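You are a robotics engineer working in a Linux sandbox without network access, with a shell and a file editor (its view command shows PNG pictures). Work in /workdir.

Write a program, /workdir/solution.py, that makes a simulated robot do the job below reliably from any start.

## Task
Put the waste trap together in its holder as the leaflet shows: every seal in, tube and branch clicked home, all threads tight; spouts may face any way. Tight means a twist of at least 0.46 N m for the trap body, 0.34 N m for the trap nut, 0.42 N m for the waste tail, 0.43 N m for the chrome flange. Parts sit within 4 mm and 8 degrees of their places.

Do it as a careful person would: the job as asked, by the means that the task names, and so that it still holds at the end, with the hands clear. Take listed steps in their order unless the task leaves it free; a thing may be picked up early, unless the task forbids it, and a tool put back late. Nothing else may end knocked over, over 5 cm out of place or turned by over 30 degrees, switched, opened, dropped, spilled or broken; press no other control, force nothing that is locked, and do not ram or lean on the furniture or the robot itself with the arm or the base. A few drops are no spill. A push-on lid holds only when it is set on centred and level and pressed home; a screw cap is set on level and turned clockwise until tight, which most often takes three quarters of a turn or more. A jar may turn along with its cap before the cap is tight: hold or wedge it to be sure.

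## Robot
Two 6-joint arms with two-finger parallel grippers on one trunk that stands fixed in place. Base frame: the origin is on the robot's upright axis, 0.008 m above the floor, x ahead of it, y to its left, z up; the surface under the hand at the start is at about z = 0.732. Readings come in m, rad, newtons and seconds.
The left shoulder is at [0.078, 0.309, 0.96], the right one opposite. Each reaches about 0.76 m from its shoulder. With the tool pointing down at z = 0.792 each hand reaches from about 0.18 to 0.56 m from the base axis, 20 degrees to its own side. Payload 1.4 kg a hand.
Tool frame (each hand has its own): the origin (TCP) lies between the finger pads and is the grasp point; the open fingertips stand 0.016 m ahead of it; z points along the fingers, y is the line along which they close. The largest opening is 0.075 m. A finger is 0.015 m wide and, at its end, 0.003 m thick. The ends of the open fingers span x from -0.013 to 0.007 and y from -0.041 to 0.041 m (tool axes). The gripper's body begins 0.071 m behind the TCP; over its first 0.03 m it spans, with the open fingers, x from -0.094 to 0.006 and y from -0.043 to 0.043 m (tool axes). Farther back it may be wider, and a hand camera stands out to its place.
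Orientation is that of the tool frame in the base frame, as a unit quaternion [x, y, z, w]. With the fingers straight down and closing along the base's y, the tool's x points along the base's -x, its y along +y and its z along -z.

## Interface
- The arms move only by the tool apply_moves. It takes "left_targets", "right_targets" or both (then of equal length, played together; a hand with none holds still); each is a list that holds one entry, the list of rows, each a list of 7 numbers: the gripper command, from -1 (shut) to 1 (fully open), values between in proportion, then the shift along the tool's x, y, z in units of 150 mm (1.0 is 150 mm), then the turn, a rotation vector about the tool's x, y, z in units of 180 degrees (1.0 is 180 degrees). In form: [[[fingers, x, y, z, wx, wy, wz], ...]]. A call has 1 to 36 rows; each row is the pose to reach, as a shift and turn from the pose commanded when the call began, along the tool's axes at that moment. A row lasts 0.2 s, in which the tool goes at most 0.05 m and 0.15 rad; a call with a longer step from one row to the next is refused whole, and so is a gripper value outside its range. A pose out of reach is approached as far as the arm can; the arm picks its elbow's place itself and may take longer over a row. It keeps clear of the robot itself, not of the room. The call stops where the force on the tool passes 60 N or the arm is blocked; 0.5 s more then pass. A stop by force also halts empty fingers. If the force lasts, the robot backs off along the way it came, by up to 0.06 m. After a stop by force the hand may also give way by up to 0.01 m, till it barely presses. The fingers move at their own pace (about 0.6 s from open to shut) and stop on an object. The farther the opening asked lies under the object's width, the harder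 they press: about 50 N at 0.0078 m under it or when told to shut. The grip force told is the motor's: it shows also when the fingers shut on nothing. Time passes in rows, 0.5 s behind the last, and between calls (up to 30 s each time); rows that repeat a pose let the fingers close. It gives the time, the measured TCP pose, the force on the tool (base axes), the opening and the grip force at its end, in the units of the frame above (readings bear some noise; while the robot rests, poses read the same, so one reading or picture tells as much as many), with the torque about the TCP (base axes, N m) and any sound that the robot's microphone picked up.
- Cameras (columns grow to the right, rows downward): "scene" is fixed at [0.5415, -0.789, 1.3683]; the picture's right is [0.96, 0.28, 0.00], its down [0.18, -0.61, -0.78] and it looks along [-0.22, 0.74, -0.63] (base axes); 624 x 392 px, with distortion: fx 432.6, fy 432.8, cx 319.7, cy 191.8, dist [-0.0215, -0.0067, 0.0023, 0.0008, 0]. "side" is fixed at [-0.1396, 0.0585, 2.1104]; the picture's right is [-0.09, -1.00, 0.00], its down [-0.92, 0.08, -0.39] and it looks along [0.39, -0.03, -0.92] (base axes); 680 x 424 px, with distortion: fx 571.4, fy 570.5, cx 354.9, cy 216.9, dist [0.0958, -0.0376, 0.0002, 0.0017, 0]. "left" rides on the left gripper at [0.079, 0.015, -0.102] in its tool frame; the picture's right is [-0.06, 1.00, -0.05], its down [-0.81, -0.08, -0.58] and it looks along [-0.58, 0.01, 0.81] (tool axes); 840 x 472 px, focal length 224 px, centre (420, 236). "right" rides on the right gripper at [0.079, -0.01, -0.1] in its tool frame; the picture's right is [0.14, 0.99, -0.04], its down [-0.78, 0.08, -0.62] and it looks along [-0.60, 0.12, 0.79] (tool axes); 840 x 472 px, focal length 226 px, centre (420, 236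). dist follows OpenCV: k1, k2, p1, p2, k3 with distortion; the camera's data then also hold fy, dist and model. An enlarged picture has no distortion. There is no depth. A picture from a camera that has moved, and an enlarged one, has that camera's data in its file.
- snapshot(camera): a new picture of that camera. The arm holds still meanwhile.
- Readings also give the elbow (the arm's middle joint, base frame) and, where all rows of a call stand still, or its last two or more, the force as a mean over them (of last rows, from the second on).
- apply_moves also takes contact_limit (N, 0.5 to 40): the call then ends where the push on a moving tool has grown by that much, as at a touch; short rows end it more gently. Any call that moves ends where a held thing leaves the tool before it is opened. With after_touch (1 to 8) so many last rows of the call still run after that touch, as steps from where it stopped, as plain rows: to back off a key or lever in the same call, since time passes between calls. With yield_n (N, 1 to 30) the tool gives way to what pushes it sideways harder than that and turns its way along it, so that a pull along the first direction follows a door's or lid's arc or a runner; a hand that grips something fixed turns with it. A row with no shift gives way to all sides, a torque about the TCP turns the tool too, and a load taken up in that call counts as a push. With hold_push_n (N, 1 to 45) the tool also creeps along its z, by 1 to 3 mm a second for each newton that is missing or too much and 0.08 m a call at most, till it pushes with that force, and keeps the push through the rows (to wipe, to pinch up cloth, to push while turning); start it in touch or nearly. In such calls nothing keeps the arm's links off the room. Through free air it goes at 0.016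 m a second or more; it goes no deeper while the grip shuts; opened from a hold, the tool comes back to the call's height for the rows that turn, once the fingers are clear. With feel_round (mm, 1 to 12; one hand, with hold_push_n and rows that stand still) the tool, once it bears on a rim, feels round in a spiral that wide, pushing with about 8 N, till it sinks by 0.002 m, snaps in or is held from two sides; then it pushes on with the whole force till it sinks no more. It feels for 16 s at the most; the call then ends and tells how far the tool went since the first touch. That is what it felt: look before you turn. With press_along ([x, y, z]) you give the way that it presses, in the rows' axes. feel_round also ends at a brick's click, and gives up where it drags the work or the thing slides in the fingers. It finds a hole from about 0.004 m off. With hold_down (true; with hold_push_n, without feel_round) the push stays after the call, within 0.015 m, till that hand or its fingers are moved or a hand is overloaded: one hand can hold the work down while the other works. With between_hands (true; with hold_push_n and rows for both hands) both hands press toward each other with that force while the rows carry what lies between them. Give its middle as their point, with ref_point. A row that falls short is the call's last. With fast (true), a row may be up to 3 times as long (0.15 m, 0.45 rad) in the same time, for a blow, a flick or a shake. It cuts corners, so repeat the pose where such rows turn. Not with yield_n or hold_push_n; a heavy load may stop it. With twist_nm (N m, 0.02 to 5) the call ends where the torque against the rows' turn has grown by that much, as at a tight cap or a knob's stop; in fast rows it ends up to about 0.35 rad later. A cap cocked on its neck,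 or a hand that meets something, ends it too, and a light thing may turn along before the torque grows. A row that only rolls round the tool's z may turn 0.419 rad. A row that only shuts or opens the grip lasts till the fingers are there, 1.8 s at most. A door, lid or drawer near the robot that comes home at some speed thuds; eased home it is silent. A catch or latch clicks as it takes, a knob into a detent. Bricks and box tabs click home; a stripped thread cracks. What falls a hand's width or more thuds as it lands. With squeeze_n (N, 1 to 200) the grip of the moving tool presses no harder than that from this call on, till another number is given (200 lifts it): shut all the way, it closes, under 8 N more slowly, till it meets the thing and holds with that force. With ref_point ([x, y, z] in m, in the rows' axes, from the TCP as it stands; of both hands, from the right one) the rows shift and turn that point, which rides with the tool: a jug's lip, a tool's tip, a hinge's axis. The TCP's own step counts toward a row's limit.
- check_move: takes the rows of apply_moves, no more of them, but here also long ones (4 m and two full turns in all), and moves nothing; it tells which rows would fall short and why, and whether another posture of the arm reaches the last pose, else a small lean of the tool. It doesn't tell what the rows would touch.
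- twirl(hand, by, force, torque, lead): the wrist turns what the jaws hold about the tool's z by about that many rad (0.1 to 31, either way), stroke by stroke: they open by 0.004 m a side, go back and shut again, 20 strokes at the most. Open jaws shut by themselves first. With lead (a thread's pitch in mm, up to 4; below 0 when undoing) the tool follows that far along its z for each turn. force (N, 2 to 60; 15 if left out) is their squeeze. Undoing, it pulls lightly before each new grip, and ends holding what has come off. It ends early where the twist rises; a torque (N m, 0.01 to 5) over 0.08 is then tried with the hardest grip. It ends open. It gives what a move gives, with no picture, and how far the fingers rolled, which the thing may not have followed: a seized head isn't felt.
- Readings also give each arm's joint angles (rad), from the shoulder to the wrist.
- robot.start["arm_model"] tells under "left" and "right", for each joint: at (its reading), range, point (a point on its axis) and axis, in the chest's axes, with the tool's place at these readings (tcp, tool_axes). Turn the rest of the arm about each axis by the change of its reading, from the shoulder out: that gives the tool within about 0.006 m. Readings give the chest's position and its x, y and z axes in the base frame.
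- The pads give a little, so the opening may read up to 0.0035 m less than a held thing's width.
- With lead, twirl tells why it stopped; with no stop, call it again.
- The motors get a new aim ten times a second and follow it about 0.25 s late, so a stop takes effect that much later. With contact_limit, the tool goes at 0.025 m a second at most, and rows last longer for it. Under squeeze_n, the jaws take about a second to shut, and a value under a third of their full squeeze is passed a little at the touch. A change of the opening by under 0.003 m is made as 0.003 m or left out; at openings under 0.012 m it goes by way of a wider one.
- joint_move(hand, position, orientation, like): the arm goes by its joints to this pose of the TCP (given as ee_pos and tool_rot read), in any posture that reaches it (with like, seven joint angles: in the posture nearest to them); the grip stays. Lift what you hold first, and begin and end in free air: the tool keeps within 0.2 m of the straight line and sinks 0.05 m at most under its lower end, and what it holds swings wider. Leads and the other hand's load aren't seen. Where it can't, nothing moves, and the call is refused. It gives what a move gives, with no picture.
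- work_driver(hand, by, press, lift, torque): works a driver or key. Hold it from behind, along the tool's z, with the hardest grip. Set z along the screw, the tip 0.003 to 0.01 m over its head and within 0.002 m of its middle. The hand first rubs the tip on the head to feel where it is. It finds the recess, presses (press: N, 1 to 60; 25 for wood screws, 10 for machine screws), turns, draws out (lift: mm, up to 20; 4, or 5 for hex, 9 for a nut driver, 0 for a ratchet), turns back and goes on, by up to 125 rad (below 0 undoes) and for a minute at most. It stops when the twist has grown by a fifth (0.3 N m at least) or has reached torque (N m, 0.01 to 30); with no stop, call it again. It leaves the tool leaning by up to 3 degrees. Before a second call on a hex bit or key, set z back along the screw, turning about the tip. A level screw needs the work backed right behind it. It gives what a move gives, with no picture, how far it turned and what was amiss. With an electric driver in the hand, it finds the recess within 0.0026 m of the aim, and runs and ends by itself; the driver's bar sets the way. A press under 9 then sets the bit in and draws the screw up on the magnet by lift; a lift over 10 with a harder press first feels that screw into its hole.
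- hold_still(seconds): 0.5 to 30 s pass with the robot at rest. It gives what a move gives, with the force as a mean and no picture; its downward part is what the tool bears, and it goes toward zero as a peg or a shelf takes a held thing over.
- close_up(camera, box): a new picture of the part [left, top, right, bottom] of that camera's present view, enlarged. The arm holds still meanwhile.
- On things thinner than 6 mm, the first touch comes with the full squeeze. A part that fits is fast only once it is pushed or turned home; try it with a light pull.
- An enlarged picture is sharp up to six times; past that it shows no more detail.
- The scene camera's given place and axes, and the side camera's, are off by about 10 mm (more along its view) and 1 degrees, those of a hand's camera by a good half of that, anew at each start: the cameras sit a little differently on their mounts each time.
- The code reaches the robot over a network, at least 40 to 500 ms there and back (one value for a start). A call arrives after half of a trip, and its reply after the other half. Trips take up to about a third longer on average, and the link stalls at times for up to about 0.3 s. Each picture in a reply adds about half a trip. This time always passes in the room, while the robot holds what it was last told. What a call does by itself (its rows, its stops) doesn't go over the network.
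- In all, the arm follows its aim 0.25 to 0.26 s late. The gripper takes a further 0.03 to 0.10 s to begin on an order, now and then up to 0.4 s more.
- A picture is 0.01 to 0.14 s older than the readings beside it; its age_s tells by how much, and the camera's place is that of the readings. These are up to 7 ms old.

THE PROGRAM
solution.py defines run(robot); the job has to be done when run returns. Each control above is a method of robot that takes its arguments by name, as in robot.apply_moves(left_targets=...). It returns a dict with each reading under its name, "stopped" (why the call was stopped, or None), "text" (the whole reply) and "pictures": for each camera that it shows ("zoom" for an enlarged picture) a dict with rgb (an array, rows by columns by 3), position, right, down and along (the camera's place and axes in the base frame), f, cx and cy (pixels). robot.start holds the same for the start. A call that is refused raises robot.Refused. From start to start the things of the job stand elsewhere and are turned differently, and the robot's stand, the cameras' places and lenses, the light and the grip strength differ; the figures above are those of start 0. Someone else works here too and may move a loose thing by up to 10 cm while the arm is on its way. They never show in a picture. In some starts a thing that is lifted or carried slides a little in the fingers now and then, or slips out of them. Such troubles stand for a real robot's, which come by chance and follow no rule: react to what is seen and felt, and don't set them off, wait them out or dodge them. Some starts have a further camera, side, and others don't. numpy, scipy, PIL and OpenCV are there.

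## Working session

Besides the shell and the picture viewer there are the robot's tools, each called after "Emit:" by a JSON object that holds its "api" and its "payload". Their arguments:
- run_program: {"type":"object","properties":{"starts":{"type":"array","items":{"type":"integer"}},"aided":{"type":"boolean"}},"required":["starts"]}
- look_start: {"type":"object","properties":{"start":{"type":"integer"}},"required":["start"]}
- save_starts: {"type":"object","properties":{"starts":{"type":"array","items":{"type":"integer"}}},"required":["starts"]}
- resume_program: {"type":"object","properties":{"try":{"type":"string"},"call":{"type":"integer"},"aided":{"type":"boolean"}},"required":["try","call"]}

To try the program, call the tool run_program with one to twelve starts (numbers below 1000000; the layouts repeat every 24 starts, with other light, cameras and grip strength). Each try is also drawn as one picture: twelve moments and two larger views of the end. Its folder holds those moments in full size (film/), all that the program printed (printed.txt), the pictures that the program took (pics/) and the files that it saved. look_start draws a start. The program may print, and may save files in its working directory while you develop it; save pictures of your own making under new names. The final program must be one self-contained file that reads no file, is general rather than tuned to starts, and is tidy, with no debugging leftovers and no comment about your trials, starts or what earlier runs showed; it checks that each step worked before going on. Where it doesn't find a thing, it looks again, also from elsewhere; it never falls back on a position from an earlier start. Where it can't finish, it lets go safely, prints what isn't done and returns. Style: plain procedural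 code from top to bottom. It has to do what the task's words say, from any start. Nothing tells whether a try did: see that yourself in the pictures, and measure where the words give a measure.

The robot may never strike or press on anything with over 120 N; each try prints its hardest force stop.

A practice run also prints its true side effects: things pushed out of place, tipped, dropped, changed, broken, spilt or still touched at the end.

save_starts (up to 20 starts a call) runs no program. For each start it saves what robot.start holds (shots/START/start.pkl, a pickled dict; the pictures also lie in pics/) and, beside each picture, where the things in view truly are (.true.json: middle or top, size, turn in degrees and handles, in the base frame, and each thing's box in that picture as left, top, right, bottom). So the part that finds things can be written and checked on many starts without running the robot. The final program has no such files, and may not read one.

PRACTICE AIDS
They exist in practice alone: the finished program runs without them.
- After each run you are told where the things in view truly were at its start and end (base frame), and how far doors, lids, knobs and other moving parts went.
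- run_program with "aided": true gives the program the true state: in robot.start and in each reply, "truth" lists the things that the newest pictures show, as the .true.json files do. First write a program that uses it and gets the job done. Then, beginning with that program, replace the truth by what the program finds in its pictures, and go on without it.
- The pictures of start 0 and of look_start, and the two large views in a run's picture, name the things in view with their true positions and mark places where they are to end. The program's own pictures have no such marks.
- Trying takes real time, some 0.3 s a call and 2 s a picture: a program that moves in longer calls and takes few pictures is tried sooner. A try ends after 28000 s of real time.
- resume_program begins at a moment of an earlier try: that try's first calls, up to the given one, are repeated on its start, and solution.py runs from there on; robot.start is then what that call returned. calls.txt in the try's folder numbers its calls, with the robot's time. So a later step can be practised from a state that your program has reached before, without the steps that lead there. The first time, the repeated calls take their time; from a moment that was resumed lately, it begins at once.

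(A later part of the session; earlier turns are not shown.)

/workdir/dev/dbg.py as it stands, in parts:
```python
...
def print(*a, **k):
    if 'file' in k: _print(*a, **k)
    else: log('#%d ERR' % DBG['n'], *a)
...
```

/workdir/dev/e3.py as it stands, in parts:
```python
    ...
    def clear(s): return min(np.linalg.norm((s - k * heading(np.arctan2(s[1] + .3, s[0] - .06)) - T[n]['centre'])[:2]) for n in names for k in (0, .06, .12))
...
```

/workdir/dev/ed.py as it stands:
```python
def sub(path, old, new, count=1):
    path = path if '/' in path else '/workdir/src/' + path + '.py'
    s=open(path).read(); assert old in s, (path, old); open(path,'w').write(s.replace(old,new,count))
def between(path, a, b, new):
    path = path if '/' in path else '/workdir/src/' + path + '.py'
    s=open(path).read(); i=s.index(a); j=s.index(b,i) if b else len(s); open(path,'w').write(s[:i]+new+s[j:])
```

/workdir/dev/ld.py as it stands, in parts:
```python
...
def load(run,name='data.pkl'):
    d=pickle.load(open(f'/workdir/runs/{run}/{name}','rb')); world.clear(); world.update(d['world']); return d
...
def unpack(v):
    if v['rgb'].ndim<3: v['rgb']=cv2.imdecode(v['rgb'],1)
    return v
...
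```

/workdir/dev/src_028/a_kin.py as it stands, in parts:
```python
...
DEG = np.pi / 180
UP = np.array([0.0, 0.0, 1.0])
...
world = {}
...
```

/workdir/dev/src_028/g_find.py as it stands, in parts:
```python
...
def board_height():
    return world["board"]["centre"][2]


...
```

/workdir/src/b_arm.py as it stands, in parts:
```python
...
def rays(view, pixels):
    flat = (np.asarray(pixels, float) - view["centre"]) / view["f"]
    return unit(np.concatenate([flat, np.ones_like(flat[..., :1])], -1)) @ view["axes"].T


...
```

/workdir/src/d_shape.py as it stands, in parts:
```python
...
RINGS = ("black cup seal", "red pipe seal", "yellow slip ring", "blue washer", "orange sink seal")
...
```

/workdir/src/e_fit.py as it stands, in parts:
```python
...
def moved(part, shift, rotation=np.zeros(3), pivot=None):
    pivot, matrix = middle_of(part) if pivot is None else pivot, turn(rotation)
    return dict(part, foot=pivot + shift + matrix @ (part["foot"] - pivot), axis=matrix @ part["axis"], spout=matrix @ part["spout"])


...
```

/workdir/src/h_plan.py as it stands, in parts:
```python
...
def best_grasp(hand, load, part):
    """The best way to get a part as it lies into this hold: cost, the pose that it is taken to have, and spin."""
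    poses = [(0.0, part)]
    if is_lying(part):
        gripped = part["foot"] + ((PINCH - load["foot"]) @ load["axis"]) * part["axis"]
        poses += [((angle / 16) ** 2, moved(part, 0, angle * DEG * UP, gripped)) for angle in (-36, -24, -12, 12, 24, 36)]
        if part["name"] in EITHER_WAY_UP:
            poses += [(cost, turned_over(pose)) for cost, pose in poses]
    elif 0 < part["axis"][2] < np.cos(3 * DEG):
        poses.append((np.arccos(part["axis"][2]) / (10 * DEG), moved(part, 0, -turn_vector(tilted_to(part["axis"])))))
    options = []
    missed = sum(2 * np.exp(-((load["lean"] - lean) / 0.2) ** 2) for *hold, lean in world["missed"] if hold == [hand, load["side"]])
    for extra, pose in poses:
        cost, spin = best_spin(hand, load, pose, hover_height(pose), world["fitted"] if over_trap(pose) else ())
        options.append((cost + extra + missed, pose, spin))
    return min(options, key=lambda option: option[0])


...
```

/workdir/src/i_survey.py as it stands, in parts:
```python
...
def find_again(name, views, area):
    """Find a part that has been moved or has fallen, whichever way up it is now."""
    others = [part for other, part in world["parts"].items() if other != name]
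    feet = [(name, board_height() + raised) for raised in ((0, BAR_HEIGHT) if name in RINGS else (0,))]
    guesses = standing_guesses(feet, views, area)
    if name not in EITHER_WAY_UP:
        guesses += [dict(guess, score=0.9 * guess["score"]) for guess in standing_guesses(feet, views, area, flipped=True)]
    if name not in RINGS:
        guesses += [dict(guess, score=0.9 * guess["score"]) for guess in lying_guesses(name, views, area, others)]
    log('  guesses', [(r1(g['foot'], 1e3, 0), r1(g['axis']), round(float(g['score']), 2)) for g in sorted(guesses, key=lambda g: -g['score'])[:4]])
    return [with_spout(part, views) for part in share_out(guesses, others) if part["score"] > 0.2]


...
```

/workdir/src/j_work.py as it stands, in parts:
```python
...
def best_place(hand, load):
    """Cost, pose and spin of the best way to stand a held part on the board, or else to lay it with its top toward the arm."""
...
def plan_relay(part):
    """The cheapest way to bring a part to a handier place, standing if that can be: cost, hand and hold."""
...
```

```bash
cd /workdir && cat src/g_find.py; grep -H -E "slipped|left the tool|not where it was|thud" runs/03[13]_start*/log.txt | cut -c1-130
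```

```text
# ---------------------------------------------------------------- finding the board and the parts

CELL = 1.5 * MM
WORK_AREA = np.array([[0.14, -0.58], [0.84, 0.62]])


def cell_places(area, z=0.0):
    x, y = (np.arange(low, high, CELL, dtype=np.float32) for low, high in area.T)
    return np.stack(np.broadcast_arrays(x[:, None], y, np.float32(z)), -1)


def from_above(view, picture, area, z):
    """A picture laid onto the level plane at height z, as cells of the area (rows along x)."""
    steps = np.array([[0, CELL, 0], [CELL, 0, 0], [*area[0], z] - view["place"]]) @ view["axes"]
    lens = np.array([[view["f"], 0, view["centre"][0]], [0, view["f"], view["centre"][1]], [0, 0, 1]])
    size = [len(np.arange(low, high, CELL)) for low, high in area.T[::-1]]
    return cv2.warpPerspective(picture, lens @ steps.T, size, flags=cv2.INTER_LINEAR | cv2.WARP_INVERSE_MAP,
                               borderMode=cv2.BORDER_REPLICATE)


def view_weights(views, area, z):
    """How much each view counts for each cell: near and steep views count most."""
    weights = []
    for view in views:
        sight = cell_places(area, z) - np.float32(view["place"])
        distance = np.linalg.norm(sight, axis=-1)
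        shown = from_above(view, np.pad(clear_of_hand(view)[4:-4, 4:-4], 4), area, z) * (sight @ view["axes"][:, 2] > 0)
        weights.append(shown * (sight[..., 2] / distance) ** 2 * np.minimum(0.25 / distance, 1))
    return np.float32(weights / (np.sum(weights, axis=0) + 0.05))


def greenness(view):
    red, green, blue = np.moveaxis(cv2.GaussianBlur(np.float32(view["rgb"]), (0, 0), 0.7), -1, 0)
    return np.clip((np.log((green + 10) / (red + 10)) - 0.24) / 0.12, 0, 1) * (green > 0.85 * blue)


def green_share(views, area, z):
    """For each cell at height z, the share of the views that see the green board behind it."""
    return sum(weight * from_above(view, greenness(view), area, z) for view, weight in zip(views, view_weights(views, area, z)))


def level_edges(views, weights, area, z):
    """The edges on which the views agree at height z, as cosine and sine of their doubled direction."""
    total = 0
    for view, weight in zip(views, weights):
        flat = cv2.GaussianBlur(np.float32(from_above(view, view["rgb"], area, z)), (0, 0), 0.6)
        dx, dy = cv2.Scharr(flat, -1, 0, 1), cv2.Scharr(flat, -1, 1, 0)
        xx, xy, yy = (np.einsum("ijk,ijk->ij", a, b) for a, b in ((dx, dx), (dx, dy), (dy, dy)))
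        total = total + np.stack([xx - yy, 2 * xy]) * (weight / (xx + yy + (32 * 14) ** 2))
    return total


def open_rims(name, flipped):
    """Radius, height and visible share of the rims that a standing part shows from above."""
    corners = section(name)
    ways = heading(np.arange(12) * np.pi / 6) * 0.6 + UP * (-0.8 if flipped else 0.8)
    sight = (corners @ [[1, 0, 0], [0, 0, 1]])[:, None] + np.arange(0.5, 60)[:, None, None, None] * MM * ways
    shares = 1 - inside_part(solid(name, np.zeros(3)), sight).any(0).mean(1)
    return [(radius, height_of(name) - height if flipped else height, share)
            for (radius, height), share in zip(corners, shares) if radius > 5 * MM and share > 0.3]


def standing_scores(views, area, feet, flipped=False):
    """For each (name, height of its lower end), a map of how well its rims fit the edges about each cell."""
    weights, levels = view_weights(views, area, feet[0][1] + 0.03), {}
    x, y = np.mgrid[-22:23, -22:23] * CELL
    for name, foot in feet:
        total, mass = 0, 0
        for radius, height, share in open_rims(name, flipped):
            level = round((foot + height) / (3 * MM))
            if level not in levels:
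                levels[level] = level_edges(views, weights, area, level * 3 * MM)
            band = share * np.clip(1 - np.abs(np.hypot(x, y) - radius) / CELL, 0, 1)
            total += sum(cv2.filter2D(edges, -1, band * wave(2 * np.arctan2(y, x))) for edges, wave in zip(levels[level], (np.cos, np.sin)))
            mass += share * band.sum()
        yield total / np.float32(mass)


def peaks(score, area, count):
    """The places and values of a map's highest local maxima."""
    rows, columns = np.nonzero((score == cv2.dilate(score, np.ones((15, 15)))) & (score > 0))
    best = np.argsort(-score[rows, columns])[:count]
    return [(area[0] + CELL * np.array([rows[i], columns[i]]), score[rows[i], columns[i]]) for i in best]


def board_outline(views, z):
    green = cv2.morphologyEx(np.uint8(green_share(views, WORK_AREA, z) > 0.35), cv2.MORPH_OPEN, np.ones((7, 7)))
    outline = max(cv2.findContours(green, cv2.RETR_EXTERNAL, cv2.CHAIN_APPROX_SIMPLE)[0], key=cv2.contourArea)
    return WORK_AREA[0] + CELL * cv2.boxPoints(cv2.minAreaRect(outline))[:, ::-1]


def find_board(views):
    """The board's middle, axes and height; the height is the one at which the seals on their bars are sharpest."""
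    heights = np.arange(0.723, 0.785, 3 * MM)
    corners = board_outline(views, heights.mean())
    area = np.array([corners.min(0) - 0.05, corners.max(0) + 0.05])
    scores = [score.max() for score in standing_scores(views, area, [(name, z + BAR_HEIGHT) for z in heights for name in RINGS])]
    z = heights[ndimage.gaussian_filter1d(np.reshape(scores, (len(heights), -1)).sum(1), 1).argmax()]
    corners = board_outline(views, z)
    along = unit(np.r_[max(np.diff(corners, axis=0), key=np.linalg.norm), 0])
    along *= np.sign(along[1])
    world["board"] = dict(centre=np.r_[corners.mean(0), z], axes=np.transpose([np.cross(along, UP), along, UP]), area=area)


def best_views(views, part, count):
    """The views that show a part from nearest by and most steeply."""
    def worth(view):
        sight, box = view["place"] - middle_of(part), box_around(part, 0)
        return np.mean(in_picture(view, box) & ~behind_hand(view, box)) ** 3 * sight[2] / (sight @ sight)

    return [view for view in sorted(views, key=worth, reverse=True)[:count] if worth(view) > 0.1]


def sample(view, picture, points, *more):
    pixels = np.clip(np.round(project(view, points)), 0, np.array(view["rgb"].shape[1::-1]) - 1).astype(int)
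    return picture[(pixels[..., 1], pixels[..., 0], *more)]


def tint(colours):
    """Red against green, blue against green, and brightness, all as logarithms."""
    red, green, blue = np.moveaxis(np.log(np.float32(colours) + 10), -1, 0)
    return np.stack([np.clip(red - green, -1.0, 1.3), np.maximum(blue - green, -1.2), green], -1)


def likeness(name, colours):
    """From 0 to 1, how much the colours look like the part."""
    mean, spread = np.float32(TINTS.get(name, WHITE))
    return np.exp(-0.5 * (((tint(colours) - mean) / spread) ** 2).sum(-1))


def colour_match(name, views, points):
    return np.mean([likeness(name, sample(view, view["rgb"], points)) for view in views], axis=0)


def points_within(part):
    cache = world.setdefault("within", {})
    if part["name"] not in cache:
        points = np.random.default_rng(0).uniform([-0.03, -0.03, 0], [0.03, 0.03, 0.07], (30000, 3))
        cache[part["name"]] = points[inside_part(solid(part["name"], np.zeros(3)), points)][:120]
    return part["foot"] + cache[part["name"]] @ [*across_axes(part["axis"]), part["axis"]]


def edge_match(part, views, shifts):
    """For each shift of a part, how well its edges cover those in the views."""
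    total = np.zeros(len(shifts))
    for view in views:
        if "maps" not in view:
            view["maps"] = np.stack([np.int8(127 * one) for one in edge_maps(view, 1.0)], -1)
        points, directions = visible_edges(part, view, spacing=3 * MM)
        if len(points):
            total += sample(view, view["maps"], points + shifts[:, None], direction_bins(view, points, directions)).mean(1) / 127
    return total / len(views)


def judge(part, views, step=CELL):
    """Shift a guess to where it fits best, and score it by its rims, its other edges and its colour."""
    steps = step * np.arange(-3, 4)
    shifts = np.stack(np.meshgrid(steps, steps, [-2 * MM, 0, 2 * MM]), -1).reshape(-1, 3)
    edges = edge_match(part, views, shifts)
    part = moved(part, shifts[edges.argmax()])
    colour = colour_match(part["name"], views, points_within(part)).mean()
    return dict(part, score=(part.get("rims", 3 * edges.max()) + 3 * edges.max()) * colour)


def board_height():
    return world["board"]["centre"][2]


def beyond_board(points):
    """How far points lie outside the board's outline; negative inside."""
    offset = (points - world["board"]["centre"]) @ world["board"]["axes"]
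    return (np.abs(offset[..., :2]) - BOARD_HALF).max(-1)


def standing_guesses(feet, views, area, flipped=False):
    guesses = []
    for (name, z), scores in zip(feet, standing_scores(views, area, feet, flipped)):
        ranked = []
        for place, rims in peaks(scores, area, 40):
            guess = dict(solid(name, [*place, z + flipped * height_of(name)], -UP if flipped else UP), rims=rims)
            near = best_views(views, guess, 6)
            if near and beyond_board(guess["foot"]) < 0.04:
                ranked.append((rims * colour_match(name, near, points_within(guess)).mean(), guess, near))
        guesses += [judge(guess, near) for _, guess, near in sorted(ranked, key=lambda entry: -entry[0])[:6]]
    return guesses


def lying_guesses(name, views, area, known):
    """Guesses for a part that lies on its side, where its colour shows and no known part is."""
    cells = cell_places(area, board_height() + radius_of(name))
    match = sum(weight * colour_match(name, [view], cells) for view, weight in zip(views, view_weights(views, area, cells[0, 0, 2])))
    match *= beyond_board(cells) < 0.03
    for shape in (shape for part in known for shape in cylinders_of(part)):
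        match *= cylinder_distance(cells, *shape) > 3 * MM
    guesses = []
    for place, _ in peaks(cv2.GaussianBlur(np.float32(match), (0, 0), 8), area, 5):
        middle = np.r_[place, cells[0, 0, 2]]
        angles = np.arange(0, 180 if name == "dip tube" else 360, 12) * DEG
        tries = [solid(name, middle - axis * height_of(name) / 2, axis) for axis in heading(angles)]
        near = best_views(views, tries[0], 5)
        if near:
            best = max((judge(guess, near, 2 * CELL) for guess in tries), key=lambda guess: guess["score"])
            tries = [moved(best, along * best["axis"], UP * angle * DEG) for angle in (-8, -4, 0, 4, 8) for along in (-0.008, 0, 0.008)]
            guesses.append(max((judge(guess, near) for guess in tries), key=lambda guess: guess["score"]))
    return guesses


def share_out(guesses, known):
    """Choose among the guesses so that each part has its own place and the scores add up highest."""
    def same_place(one, other):
        return np.linalg.norm((middle_of(one) - middle_of(other))[:2]) < 0.033

    sites, names = [], sorted({guess["name"] for guess in guesses})
    for guess in sorted(guesses, key=lambda guess: -guess["score"]):
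        if not any(same_place(guess, part) for part in known):
            site = next((site for site in sites if same_place(guess, next(iter(site.values())))), None)
            if site is None:
                sites.append(site := {})
            site.setdefault(guess["name"], guess)
    scores = np.reshape([site[name]["score"] if name in site else 0 for site in sites for name in names], (len(sites), len(names)))
    return [sites[i][names[j]] for i, j in zip(*linear_sum_assignment(-scores)) if scores[i, j] > 0.08]


def with_spout(part, views):
    """Add the direction of a part's spout: the one in which all views show its colour."""
    views, (first, second) = best_views(views, part, 6), across_axes(part["axis"])
    if part["name"] not in SPOUTS or not views:
        return part
    height, radius, reach = SPOUTS[part["name"]]
    angles = np.arange(0, 360, 5)[:, None] * DEG
    ways = np.cos(angles) * first + np.sin(angles) * second
    points = np.array([part["foot"] + far * ways + (height + up * radius) * part["axis"] + aside * radius * np.cross(part["axis"], ways)
                       for far in np.linspace(0.032, reach - 0.002, 5) for aside, up in ((0, 0), (-0.7, 0), (0.7, 0), (0, 0.7), (0, -0.7))])
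    match = np.sort([colour_match(part["name"], [view], points) for view in views], axis=0)[:4].mean((0, 1))
    return dict(part, spout=ways[ndimage.gaussian_filter1d(match, 1, mode="wrap").argmax()])


def find_parts(views):
    area = world["board"]["area"]
    feet = [(name, board_height() + BAR_HEIGHT * (name in RINGS)) for name in SECTIONS if name != "dip tube"]
    parts = [with_spout(part, views) for part in share_out(standing_guesses(feet, views, area), [])]
    parts += share_out(lying_guesses("dip tube", views, area, parts), parts)
    world["parts"] = {part["name"]: part for part in parts}
    world["bars"] = [part for part in parts if part["name"] in RINGS]
runs/031_start1/log.txt:#313 ERR Mishap: the red pipe seal is not where it was.
runs/031_start13/log.txt:#183 ERR Mishap: the dip tube is not where it was.
runs/031_start15/log.txt:#474 TEXT stopped in row 3 (right hand): the held thing left the tool; the commanded pose is now the meas
runs/031_start15/log.txt:#475 ERR Mishap: the trap body slipped out of the fingers.
runs/031_start15/log.txt:#492 ERR Mishap: the trap body is not where it was.
runs/031_start15/log.txt:#502 ERR Mishap: the trap body is not where it was.
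runs/031_start15/log.txt:#552 ERR Mishap: the trap body slipped out of the fingers.
runs/031_start15/log.txt:#572 ERR Mishap: the trap body slipped out of the fingers.
runs/031_start3/log.txt:#36 ERR Mishap: the trap body is not where it was.
runs/031_start5/log.txt:#188 ERR Mishap: the dip tube is not where it was.
runs/031_start5/log.txt:#204 TEXT stopped in row 3 (left hand): the held thing left the tool; the commanded pose is now the measur
runs/031_start5/log.txt:#205 ERR Mishap: the dip tube slipped out of the fingers.
runs/033_start0/log.txt:#119 ERR Mishap: the dip tube is not where it was.
runs/033_start0/log.txt:#139 ERR Mishap: the dip tube is not where it was.
runs/033_start0/log.txt:#189 ERR Mishap: the dip tube is not where it was.
runs/033_start0/log.txt:#214 TEXT heard: thud
runs/033_start0/log.txt:#214 TEXT stopped in row 5 (left hand): the held thing left the tool; the commanded pose is now the measur
runs/033_start0/log.txt:#215 ERR Mishap: the dip tube slipped out of the fingers.
runs/033_start1/log.txt:#389 ERR Mishap: the trap nut is not where it was.
runs/033_start12/log.txt:#29 ERR Mishap: the trap body is not where it was.
runs/033_start12/log.txt:#473 TEXT stopped in row 4 (left hand): the held thing left the tool; the commanded pose is now the measu
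runs/033_start12/log.txt:#474 ERR Mishap: the orange sink seal slipped out of the fingers.
runs/033_start3/log.txt:#244 TEXT stopped in row 1 (left hand): the held thing left the tool; the commanded pose is now the measur
runs/033_start3/log.txt:#245 ERR Mishap: the dip tube slipped out of the fingers.
runs/033_start3/log.txt:#290 TEXT heard: thud
runs/033_start3/log.txt:#293 ERR Mishap: the dip tube is not where it was.
runs/033_start3/log.txt:#317 ERR Mishap: the dip tube is not where it was.
runs/033_start3/log.txt:#349 ERR Mishap: the dip tube is not where it was.
runs/033_start3/log.txt:#357 ERR Mishap: the dip tube is not where it was.
```

```bash
cd /workdir && cat dev/t24.py dev/mock.py; ls runs/033_start5/views*; cp runs/033_start17/sv.pkl dev/sv/17.pkl; cp -r src dev/src_bak_034
```

```text
# relay plans for the lying tube, both ways round
exec(open('/workdir/dev/ld.py').read())
def wld(s):
    if s<12: found(s)
    else: world.clear(); world.update(pickle.load(open(f'/workdir/dev/sv/{s}.pkl','rb'))[1])
    world['fitted']=['trap cup']
    for n in list(SEATS)[:2]: world['parts'][n]=seated(n); world['fitted'].append(n)
for s in map(int,sys.argv[1:]):
  for flip in (0,1,2):
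    wld(s); n='dip tube'; t0=time.time()
    if flip: world['parts'][n]=turned_over(world['parts'][n])
    if flip==2: world['parts'][n]=turned_over(solid(n,free_spots('left',n)[0]))
    p=world['parts'][n]; h=nearest_hand(p['foot']); d=p['foot']-shoulder(h)
    out=['r%.2f rel %.0f'%(np.hypot(*d[:2]),((np.arctan2(p['axis'][1],p['axis'][0])-np.arctan2(d[1],d[0]))/DEG+180)%360-180)]
    for k in range(4):
        p=world['parts'][n]; c,h,l=plan_relay(p)
        if c==np.inf: out.append('NONE'); break
        g,pose,spin=best_grasp(h,l,p); A=arm_at(h,joints_holding(h,l,pose['foot'],spin,pose['axis']))[1]; del world['parts'][n]; pc,new,sp=best_place(h,l); world['parts'][n]=new
        out.append('%s%d@%d g%.1f(turn %.0f roll %.0f) p%.1f'%(h[0],round(l['lean']/DEG),(PINCH-l['foot'])@l['axis']*1e3,g,np.arccos(min(1,pose['axis']@p['axis']))/DEG,np.arcsin(A[2,1])/DEG,pc))
        if not is_lying(new): break
    print(s,flip,'%.0fs'%(time.time()-t0),' | '.join(out),flush=True)
# offline smoke test: perfect kinematics, vision stubbed.  mock.py start
exec(open('/workdir/dev/ld.py').read())
os.makedirs('/tmp/mock',exist_ok=True); os.chdir('/tmp/mock')
class Robot:
    class Refused(Exception): pass
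    def __init__(s):
        s.pose={h:list(arm_at(h,world[h]['aim'])[:2]) for h in HANDS}; s.gap={h:.05 for h in HANDS}; s.t=0; s.turned=0; s.pics=0; s.n=0; s.name=None
    def reply(s,**k):
        r=dict(time_s=s.t,stopped=None,text='heard: snap' if s.name in CLICKS and world['left']['load'] is None and s.n%5==0 or s.name in CLICKS and s.n%7==0 else '',pictures={},truth=[dict(name='trap cup',centre=[0,0,0],foot_top_z=[0,0],tilt=0,yaw=0)])
        for h in HANDS:
            r.update({h+'_ee_pos':s.pose[h][0],h+'_tool_rot':Rotation.from_matrix(s.pose[h][1]).as_quat(),h+'_ft_force':[0,0,2],h+'_ft_torque':[0,0,1.0*(s.turned>15)],h+'_gripper_force':0,h+'_joint angles':[0]*7,
                      h+'_finger_gap':max(s.gap[h],GRIPS[s.name][1]-.001 if s.name else 0)})
        s.n+=1; return dict(r,**k)
    def apply_moves(s,**k):
        for h in HANDS:
            if h+'_targets' in k:
                rows=np.array(k[h+'_targets'][0]); assert 1<=len(rows)<=36 and np.isfinite(rows).all() and np.abs(rows[:,0]).max()<=1+1e-12,rows
                p0,R0=s.pose[h]; p,R=p0,R0
                for r in rows:
                    p1,R1=p0+R0@r[1:4]*.15,R0@turn(r[4:]*np.pi)
                    assert np.linalg.norm(p1-p)<=.05 and np.linalg.norm(turn_vector(R1@R.T))<=.15,(np.linalg.norm(p1-p),np.linalg.norm(turn_vector(R1@R.T)))
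                    if 'twist_nm' in k: s.turned-=turn_vector(R1@R.T)[2]
                    p,R=p1,R1
                s.pose[h]=[p,R]; s.gap[h]=(rows[-1,0]+1)/2*.075; s.t+=.2*len(rows)+.7
        return s.reply()
    def pic(s,h):
        p,R=s.pose[h]; place,frame=world[h]['mount']; A=R@frame; s.pics+=1; s.t+=.3
        return dict(rgb=np.zeros((472,840,3),np.uint8),f=224,cx=420,cy=236,position=p+R@place,right=A[:,0],down=A[:,1],along=A[:,2])
    def snapshot(s,camera): return dict(pictures={camera:s.pic(camera)})
    def close_up(s,camera,box): return dict(pictures={'zoom':s.pic(camera)})
    def joint_move(s,hand,position,orientation,like): return s.reply()
    def hold_still(s,seconds): s.t+=seconds; return s.reply()
def measure(parts,view,others=(),*a,**k): group_edges(parts,view,others); return parts,.9
def refine(parts,views,others=(),*a,**k): return parts,.9
_cs=colour_share
def colour_share(*a): _cs(*a); return 1.
_lr=locate_ring
def locate_ring(p,*a): return p[0],.9
JOINT_LAG=JOINT_LAG*1e-3; JOINT_DROOP=JOINT_DROOP*0; JOINT_PLAY=JOINT_PLAY*0
exec(open('/workdir/dev/dbg.py').read()); DBG.update(max=3000,verbose=0)
for s in map(int,sys.argv[1:]):
    found(s); world.update(fitted=['trap cup'],missing=set(),heard='',missed=[],unseen=0)
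    for h in HANDS: world[h].update(lead=0.,play=0.,stopped=True,aim=park_joints(h))
    R=world['robot']=Robot(); world['reply']=R.reply(); DBG['calls']=0; out=[]
    for name in SEATS:
        R.name,R.turned=name,0; t0,n0,p0,c0=R.t,R.n,R.pics,time.process_time()
        try: fit(name)
        except RuntimeError as e: _print('ERR',e); world['parts'][name]=seated(name); world['fitted'].append(name)
        out.append('%s %ds %dc %dp cpu%d'%(name.split()[0],R.t-t0,R.n-n0,R.pics-p0,time.process_time()-c0))
    _print(s,'total',int(R.t),R.n,R.pics,out)
runs/033_start5/views359.pkl
runs/033_start5/views366.pkl
runs/033_start5/views373.pkl
runs/033_start5/views380.pkl
runs/033_start5/views387.pkl
runs/033_start5/views394.pkl
runs/033_start5/views401.pkl
runs/033_start5/views408.pkl
runs/033_start5/views415.pkl
runs/033_start5/views422.pkl
runs/033_start5/views428.pkl
runs/033_start5/views434.pkl
runs/033_start5/views440.pkl
runs/033_start5/views447.pkl
runs/033_start5/views453.pkl
runs/033_start5/views459.pkl
runs/033_start5/views465.pkl
runs/033_start5/views472.pkl
runs/033_start5/views478.pkl
runs/033_start5/views484.pkl
runs/033_start5/views490.pkl
runs/033_start5/views497.pkl
runs/033_start5/views503.pkl
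runs/033_start5/views509.pkl
runs/033_start5/views515.pkl
runs/033_start5/views522.pkl
runs/033_start5/views528.pkl
runs/033_start5/views534.pkl
runs/033_start5/views540.pkl
runs/033_start5/views547.pkl
runs/033_start5/views553.pkl
runs/033_start5/views559.pkl
runs/033_start5/views565.pkl
runs/033_start5/views572.pkl
runs/033_start5/views578.pkl
runs/033_start5/views584.pkl
runs/033_start5/views590.pkl
runs/033_start5/views597.pkl
runs/033_start5/views603.pkl
runs/033_start5/views609.pkl
runs/033_start5/views615.pkl
```

```bash
cd /workdir && cat > /tmp/e.py <<'EOF'
exec(open('/workdir/dev/ed.py').read())
sub('h_plan','''[((angle / 16) ** 2, moved(part, 0, angle * DEG * UP, gripped)) for angle in (-36, -24, -12, 12, 24, 36)]''','''[((angle / 3) ** 2, moved(part, 0, angle * DEG * UP, gripped)) for angle in (-10, -5, 5, 10)]''')
sub('i_survey','''    if name not in RINGS:
        guesses +=''','''    if name not in RINGS or all(guess["score"] < 0.3 for guess in guesses):
        guesses +=''')
EOF
python3 /tmp/e.py; cat > dev/t28.py <<'EOF'
exec(open('/workdir/dev/ld.py').read())
def r1(v,k=1,d=1): return np.round(np.asarray(v)*k,d).tolist()
log=print
for n in (359,366,373,387):
    V,w,T=pickle.load(open(f'/workdir/runs/033_start5/views{n}.pkl','rb')); world.clear(); world.update(w); V=[unpack(v) for v in V]
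    c=np.mean([v['place']+(board_height()-v['place'][2])/r[2]*r for v in V for r in rays(v,[[420,160]])],0)
    t=time.time(); f=find_again('red pipe seal',V,np.array([c[:2]-.15,c[:2]+.15])); print(n,c,T['red pipe seal']['centre'],time.time()-t)
    if f:
        p=world['parts']['red pipe seal']=f[0]; t=time.time(); c,h,l=plan_relay(p); print(c,h,l and l['lean']/DEG,time.time()-t)
        if l: print(best_grasp(h,l,p), best_place(h,l))
EOF
python3 dev/t28.py > /tmp/o28 & python3 dev/t24.py 0 1 2 3 4 5 ; wait; cat /tmp/o28
```

```text
  guesses [([686.0, 191.0, 744.0], [0.0, 0.0, 1.0], 0.02), ([530.0, 119.0, 748.0], [0.0, 0.0, 1.0], 0.02), ([575.0, 137.0, 754.0], [0.6, -0.8, 0.0], 0.01), ([697.0, 50.0, 756.0], [-1.0, 0.0, 0.0], 0.01)]
359 [0.537 0.081 0.738] [0.537, 0.228, 0.763] 1.52345871925354
  guesses [([604.0, 64.0, 746.0], [0.0, 0.0, 1.0], 0.03), ([610.0, 71.0, 740.0], [0.0, 0.0, 1.0], 0.02), ([586.0, 63.0, 760.0], [-0.6, 0.8, 0.0], 0.01), ([736.0, -149.0, 736.0], [0.0, 0.0, 1.0], 0.01)]
366 [ 0.622 -0.064  0.738] [0.537, 0.228, 0.763] 1.3045654296875
  guesses [([544.0, 230.0, 756.0], [-0.8, -0.6, 0.0], 0.33), ([659.0, 398.0, 754.0], [-1.0, 0.0, 0.0], 0.04), ([669.0, 307.0, 754.0], [-1.0, -0.2, 0.0], 0.03), ([690.0, 129.0, 762.0], [-0.6, -0.8, 0.0], 0.03)]
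373 [0.609 0.263 0.738] [0.537, 0.228, 0.763] 1.3871369361877441
0.6659162165442127 left -40.0 4.056988477706909
(np.float64(0.21633419549580446), {'name': 'red pipe seal', 'foot': array([0.544, 0.23 , 0.756]), 'axis': array([-0.809, -0.588,  0.   ]), 'spout': array([0., 0., 0.]), 'score': np.float64(0.33299609594252483)}, np.float64(1.3264502315156905)) (np.float64(0.4495820210484082), {'name': 'red pipe seal', 'foot': array([ 0.403, -0.008,  0.738]), 'axis': array([0., 0., 1.]), 'spout': array([0., 0., 0.])}, np.float64(-2.443460952792061))
  guesses [([539.0, 229.0, 760.0], [-0.8, -0.6, 0.0], 0.73), ([554.0, 230.0, 746.0], [0.0, 0.0, 1.0], 0.12), ([405.0, 298.0, 748.0], [0.0, 0.0, 1.0], 0.1), ([552.0, 233.0, 736.0], [0.0, 0.0, 1.0], 0.07)]
387 [0.483 0.227 0.738] [0.537, 0.228, 0.763] 1.2214758396148682
0.6677243158605339 left -40.0 4.06090784072876
(np.float64(0.21814229481212577), {'name': 'red pipe seal', 'foot': array([0.539, 0.229, 0.76 ]), 'axis': array([-0.809, -0.588,  0.   ]), 'spout': array([0., 0., 0.]), 'score': np.float64(0.7300087309538776)}, np.float64(1.3264502315156905)) (np.float64(0.4495820210484082), {'name': 'red pipe seal', 'foot': array([ 0.403, -0.008,  0.738]), 'axis': array([0., 0., 1.]), 'spout': array([0., 0., 0.])}, np.float64(-2.443460952792061))Traceback (most recent call last):
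  File "/workdir/dev/t24.py", line 16, in <module>
    p=world['parts'][n]; c,h,l=plan_relay(p)
                               ~~~~~~~~~~^^^
  File "/workdir/src/j_work.py", line 252, in plan_relay
    grasps = [(best_grasp(hand, load, part)[0] + 2 * max(abs(load["lean"]) / DEG - 45, 0) / 45, hand, load) for hand in HANDS for load in loads]
               ~~~~~~~~~~^^^^^^^^^^^^^^^^^^
  File "/workdir/src/h_plan.py", line 211, in best_grasp
    missed = sum(2 * np.exp(-((load["lean"] - lean) / 0.2) ** 2) for *hold, lean in world["missed"] if hold == [hand, load["side"]])
                                                                                    ~~~~~^^^^^^^^^^
KeyError: 'missed'
```

```bash
cd /workdir && sed -i "s/    world\['fitted'\]=\['trap cup'\]/    world['fitted']=['trap cup']; world['missed']=[]/" dev/t24.py && (python3 dev/t24.py 0 1 2 3 4 5 6 7 8 > /tmp/a1 & python3 dev/t24.py 9 10 11 12 13 14 15 16 17 > /tmp/a2; wait; cat /tmp/a1 /tmp/a2)
```

```text
0 0 1s r0.55 rel 150 | l-60@57 g0.1(turn 0 roll 4) p0.6
0 1 4s r0.49 rel -34 | l95@18 g0.3(turn 0 roll 12) p13.7 | l60@57 g0.5(turn 0 roll 4) p0.0
0 2 10s r0.41 rel -136 | l-120@14 g0.0(turn 0 roll 0) p11.5 | l-45@58 g0.2(turn 0 roll 8) p0.3
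1 0 1s r0.73 rel 162 | l-45@58 g2.1(turn 0 roll 8) p0.4
1 1 3s r0.66 rel -20 | l135@12 g2.2(turn 0 roll 8) p16.9 | r-60@57 g0.6(turn 0 roll -4) p0.6
1 2 10s r0.45 rel 140 | r-120@14 g0.0(turn 0 roll 0) p13.7 | r-55@57 g0.6(turn 0 roll 8) p0.5
2 0 4s r0.33 rel 21 | l65@57 g10.5(turn 5 roll -17) p2.5
2 1 2s r0.39 rel -163 | l-55@57 g0.9(turn 0 roll -12) p0.7
2 2 12s r0.34 rel 138 | r-120@14 g0.3(turn 0 roll -0) p12.1 | r-85@20 g0.3(turn 0 roll 14) p8.2 | r-45@58 g0.1(turn 0 roll -0) p0.3
3 0 1s r0.65 rel 153 | l-45@58 g0.1(turn 0 roll 8) p0.4
3 1 3s r0.59 rel -30 | l120@14 g0.8(turn 0 roll 8) p14.5 | l-45@58 g0.8(turn 0 roll 7) p0.4
3 2 10s r0.42 rel 140 | r-120@14 g0.1(turn 0 roll -0) p13.6 | r-45@58 g0.6(turn 0 roll 4) p0.4
4 0 2s r0.56 rel 67 | l-100@53 g4.4(turn 0 roll 8) p8.4 | l-45@58 g0.1(turn 0 roll -10) p0.4
4 1 5s r0.59 rel -119 | l95@53 g6.0(turn 5 roll 11) p13.6 | l65@57 g1.8(turn 0 roll -10) p0.2
4 2 11s r0.35 rel 138 | r-120@14 g0.3(turn 0 roll -0) p12.0 | l65@57 g4.3(turn 0 roll 1) p0.2
5 0 1s r0.53 rel 106 | l-55@57 g0.4(turn 0 roll 8) p0.5
5 1 3s r0.52 rel -82 | l-60@57 g2.5(turn 0 roll -12) p0.6
5 2 6s r0.46 rel -171 | l-120@14 g0.0(turn 0 roll -0) p13.8 | l-50@58 g0.5(turn 0 roll 2) p0.4
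6 0 2s r0.39 rel 114 | l52@58 g0.4(turn 0 roll 8) p0.0
6 1 2s r0.37 rel -75 | r-45@58 g0.1(turn 0 roll 0) p0.4
6 2 7s r0.45 rel 171 | l-120@14 g0.0(turn 0 roll -0) p13.8 | l54@58 g0.4(turn 0 roll -9) p0.0
7 0 2s r0.38 rel 110 | l50@58 g0.6(turn 0 roll 8) p0.0
7 1 2s r0.36 rel -80 | r-45@58 g0.0(turn 0 roll 0) p0.4
7 2 12s r0.31 rel 137 | r-115@15 g1.2(turn 0 roll 0) p11.1 | r-45@58 g0.3(turn 0 roll -0) p0.4
8 0 6s r0.44 rel 14 | l95@18 g0.2(turn 0 roll 4) p13.7 | l56@57 g0.4(turn 0 roll 6) p0.0
8 1 1s r0.51 rel -168 | l-45@58 g0.2(turn 0 roll -4) p0.4
8 2 17s r0.44 rel -142 | r-120@14 g0.1(turn 0 roll 0) p13.5 | r-85@20 g0.2(turn 0 roll 7) p8.0 | r-45@58 g0.0(turn 0 roll -1) p0.3
9 0 2s r0.50 rel 39 | l50@58 g0.7(turn 0 roll 8) p0.0
9 1 2s r0.48 rel -74 | r-45@58 g4.1(turn 5 roll 13) p0.4
9 2 10s r0.43 rel 145 | r-120@14 g0.1(turn 0 roll 0) p13.8 | r-45@58 g0.6(turn 0 roll -9) p0.4
10 0 3s r0.52 rel 96 | l-60@57 g1.4(turn 0 roll 8) p0.7
10 1 5s r0.51 rel -92 | l-85@20 g0.3(turn 0 roll -12) p8.2 | l-45@58 g0.2(turn 0 roll 6) p0.4
10 2 10s r0.42 rel 139 | r-115@15 g0.7(turn 0 roll -0) p11.5 | r-50@58 g0.5(turn 0 roll -12) p0.4
11 0 1s r0.52 rel 129 | l-60@57 g0.7(turn 0 roll 12) p0.6
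11 1 5s r0.48 rel -58 | l-95@18 g3.1(turn 0 roll 16) p8.8 | l-45@58 g0.0(turn 0 roll 6) p0.4
11 2 6s r0.45 rel -170 | l-120@14 g0.0(turn 0 roll -0) p13.7 | l-45@58 g0.6(turn 0 roll 2) p0.4
12 0 5s r0.45 rel 107 | l-85@20 g0.2(turn 0 roll 4) p8.2 | l-45@58 g0.0(turn 0 roll -2) p0.4
12 1 1s r0.44 rel -82 | l56@57 g0.7(turn 0 roll 12) p0.0
12 2 6s r0.45 rel -179 | l-120@14 g0.1(turn 0 roll -0) p13.8 | l-65@57 g0.4(turn 0 roll 10) p1.4
13 0 8s r0.64 rel 17 | l130@12 g2.3(turn 0 roll -12) p16.9 | l65@57 g10.6(turn 5 roll -17) p0.5
13 1 1s r0.71 rel -165 | l-50@58 g2.2(turn 0 roll -12) p0.4
13 2 10s r0.44 rel 138 | l-120@14 g0.0(turn 0 roll -0) p13.6 | l56@57 g0.4(turn 0 roll 2) p0.0
14 0 3s r0.49 rel 9 | l-60@57 g2.1(turn 0 roll 12) p0.7
14 1 1s r0.53 rel -105 | r-45@58 g0.1(turn 0 roll -8) p0.4
14 2 10s r0.40 rel 141 | r-120@14 g0.2(turn 0 roll -0) p13.7 | r-60@57 g0.5(turn 0 roll -9) p0.7
15 0 5s r0.54 rel 54 | l-100@18 g4.8(turn 5 roll 5) p9.4 | l-50@58 g0.0(turn 0 roll -0) p0.4
15 1 1s r0.59 rel -131 | l-50@58 g0.2(turn 0 roll -4) p0.4
15 2 8s r0.45 rel -161 | r-120@14 g0.1(turn 0 roll -0) p13.9 | r-45@58 g1.1(turn 0 roll 8) p0.4
16 0 2s r0.42 rel 64 | l-45@58 g0.2(turn 0 roll 4) p0.4
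16 1 3s r0.37 rel -32 | r-50@58 g1.9(turn 0 roll 8) p0.4
16 2 8s r0.45 rel -168 | r-120@14 g0.6(turn 0 roll 0) p12.5 | l-60@57 g0.8(turn 0 roll 5) p0.6
17 0 8s r0.47 rel 26 | l95@18 g0.1(turn 0 roll -12) p13.7 | r-60@57 g0.7(turn 0 roll -1) p0.6
17 1 2s r0.53 rel -157 | l-45@58 g0.1(turn 0 roll -4) p0.4
17 2 11s r0.48 rel -151 | r-115@15 g1.0(turn 0 roll -0) p12.0 | l-45@58 g0.2(turn 0 roll 5) p0.4
```

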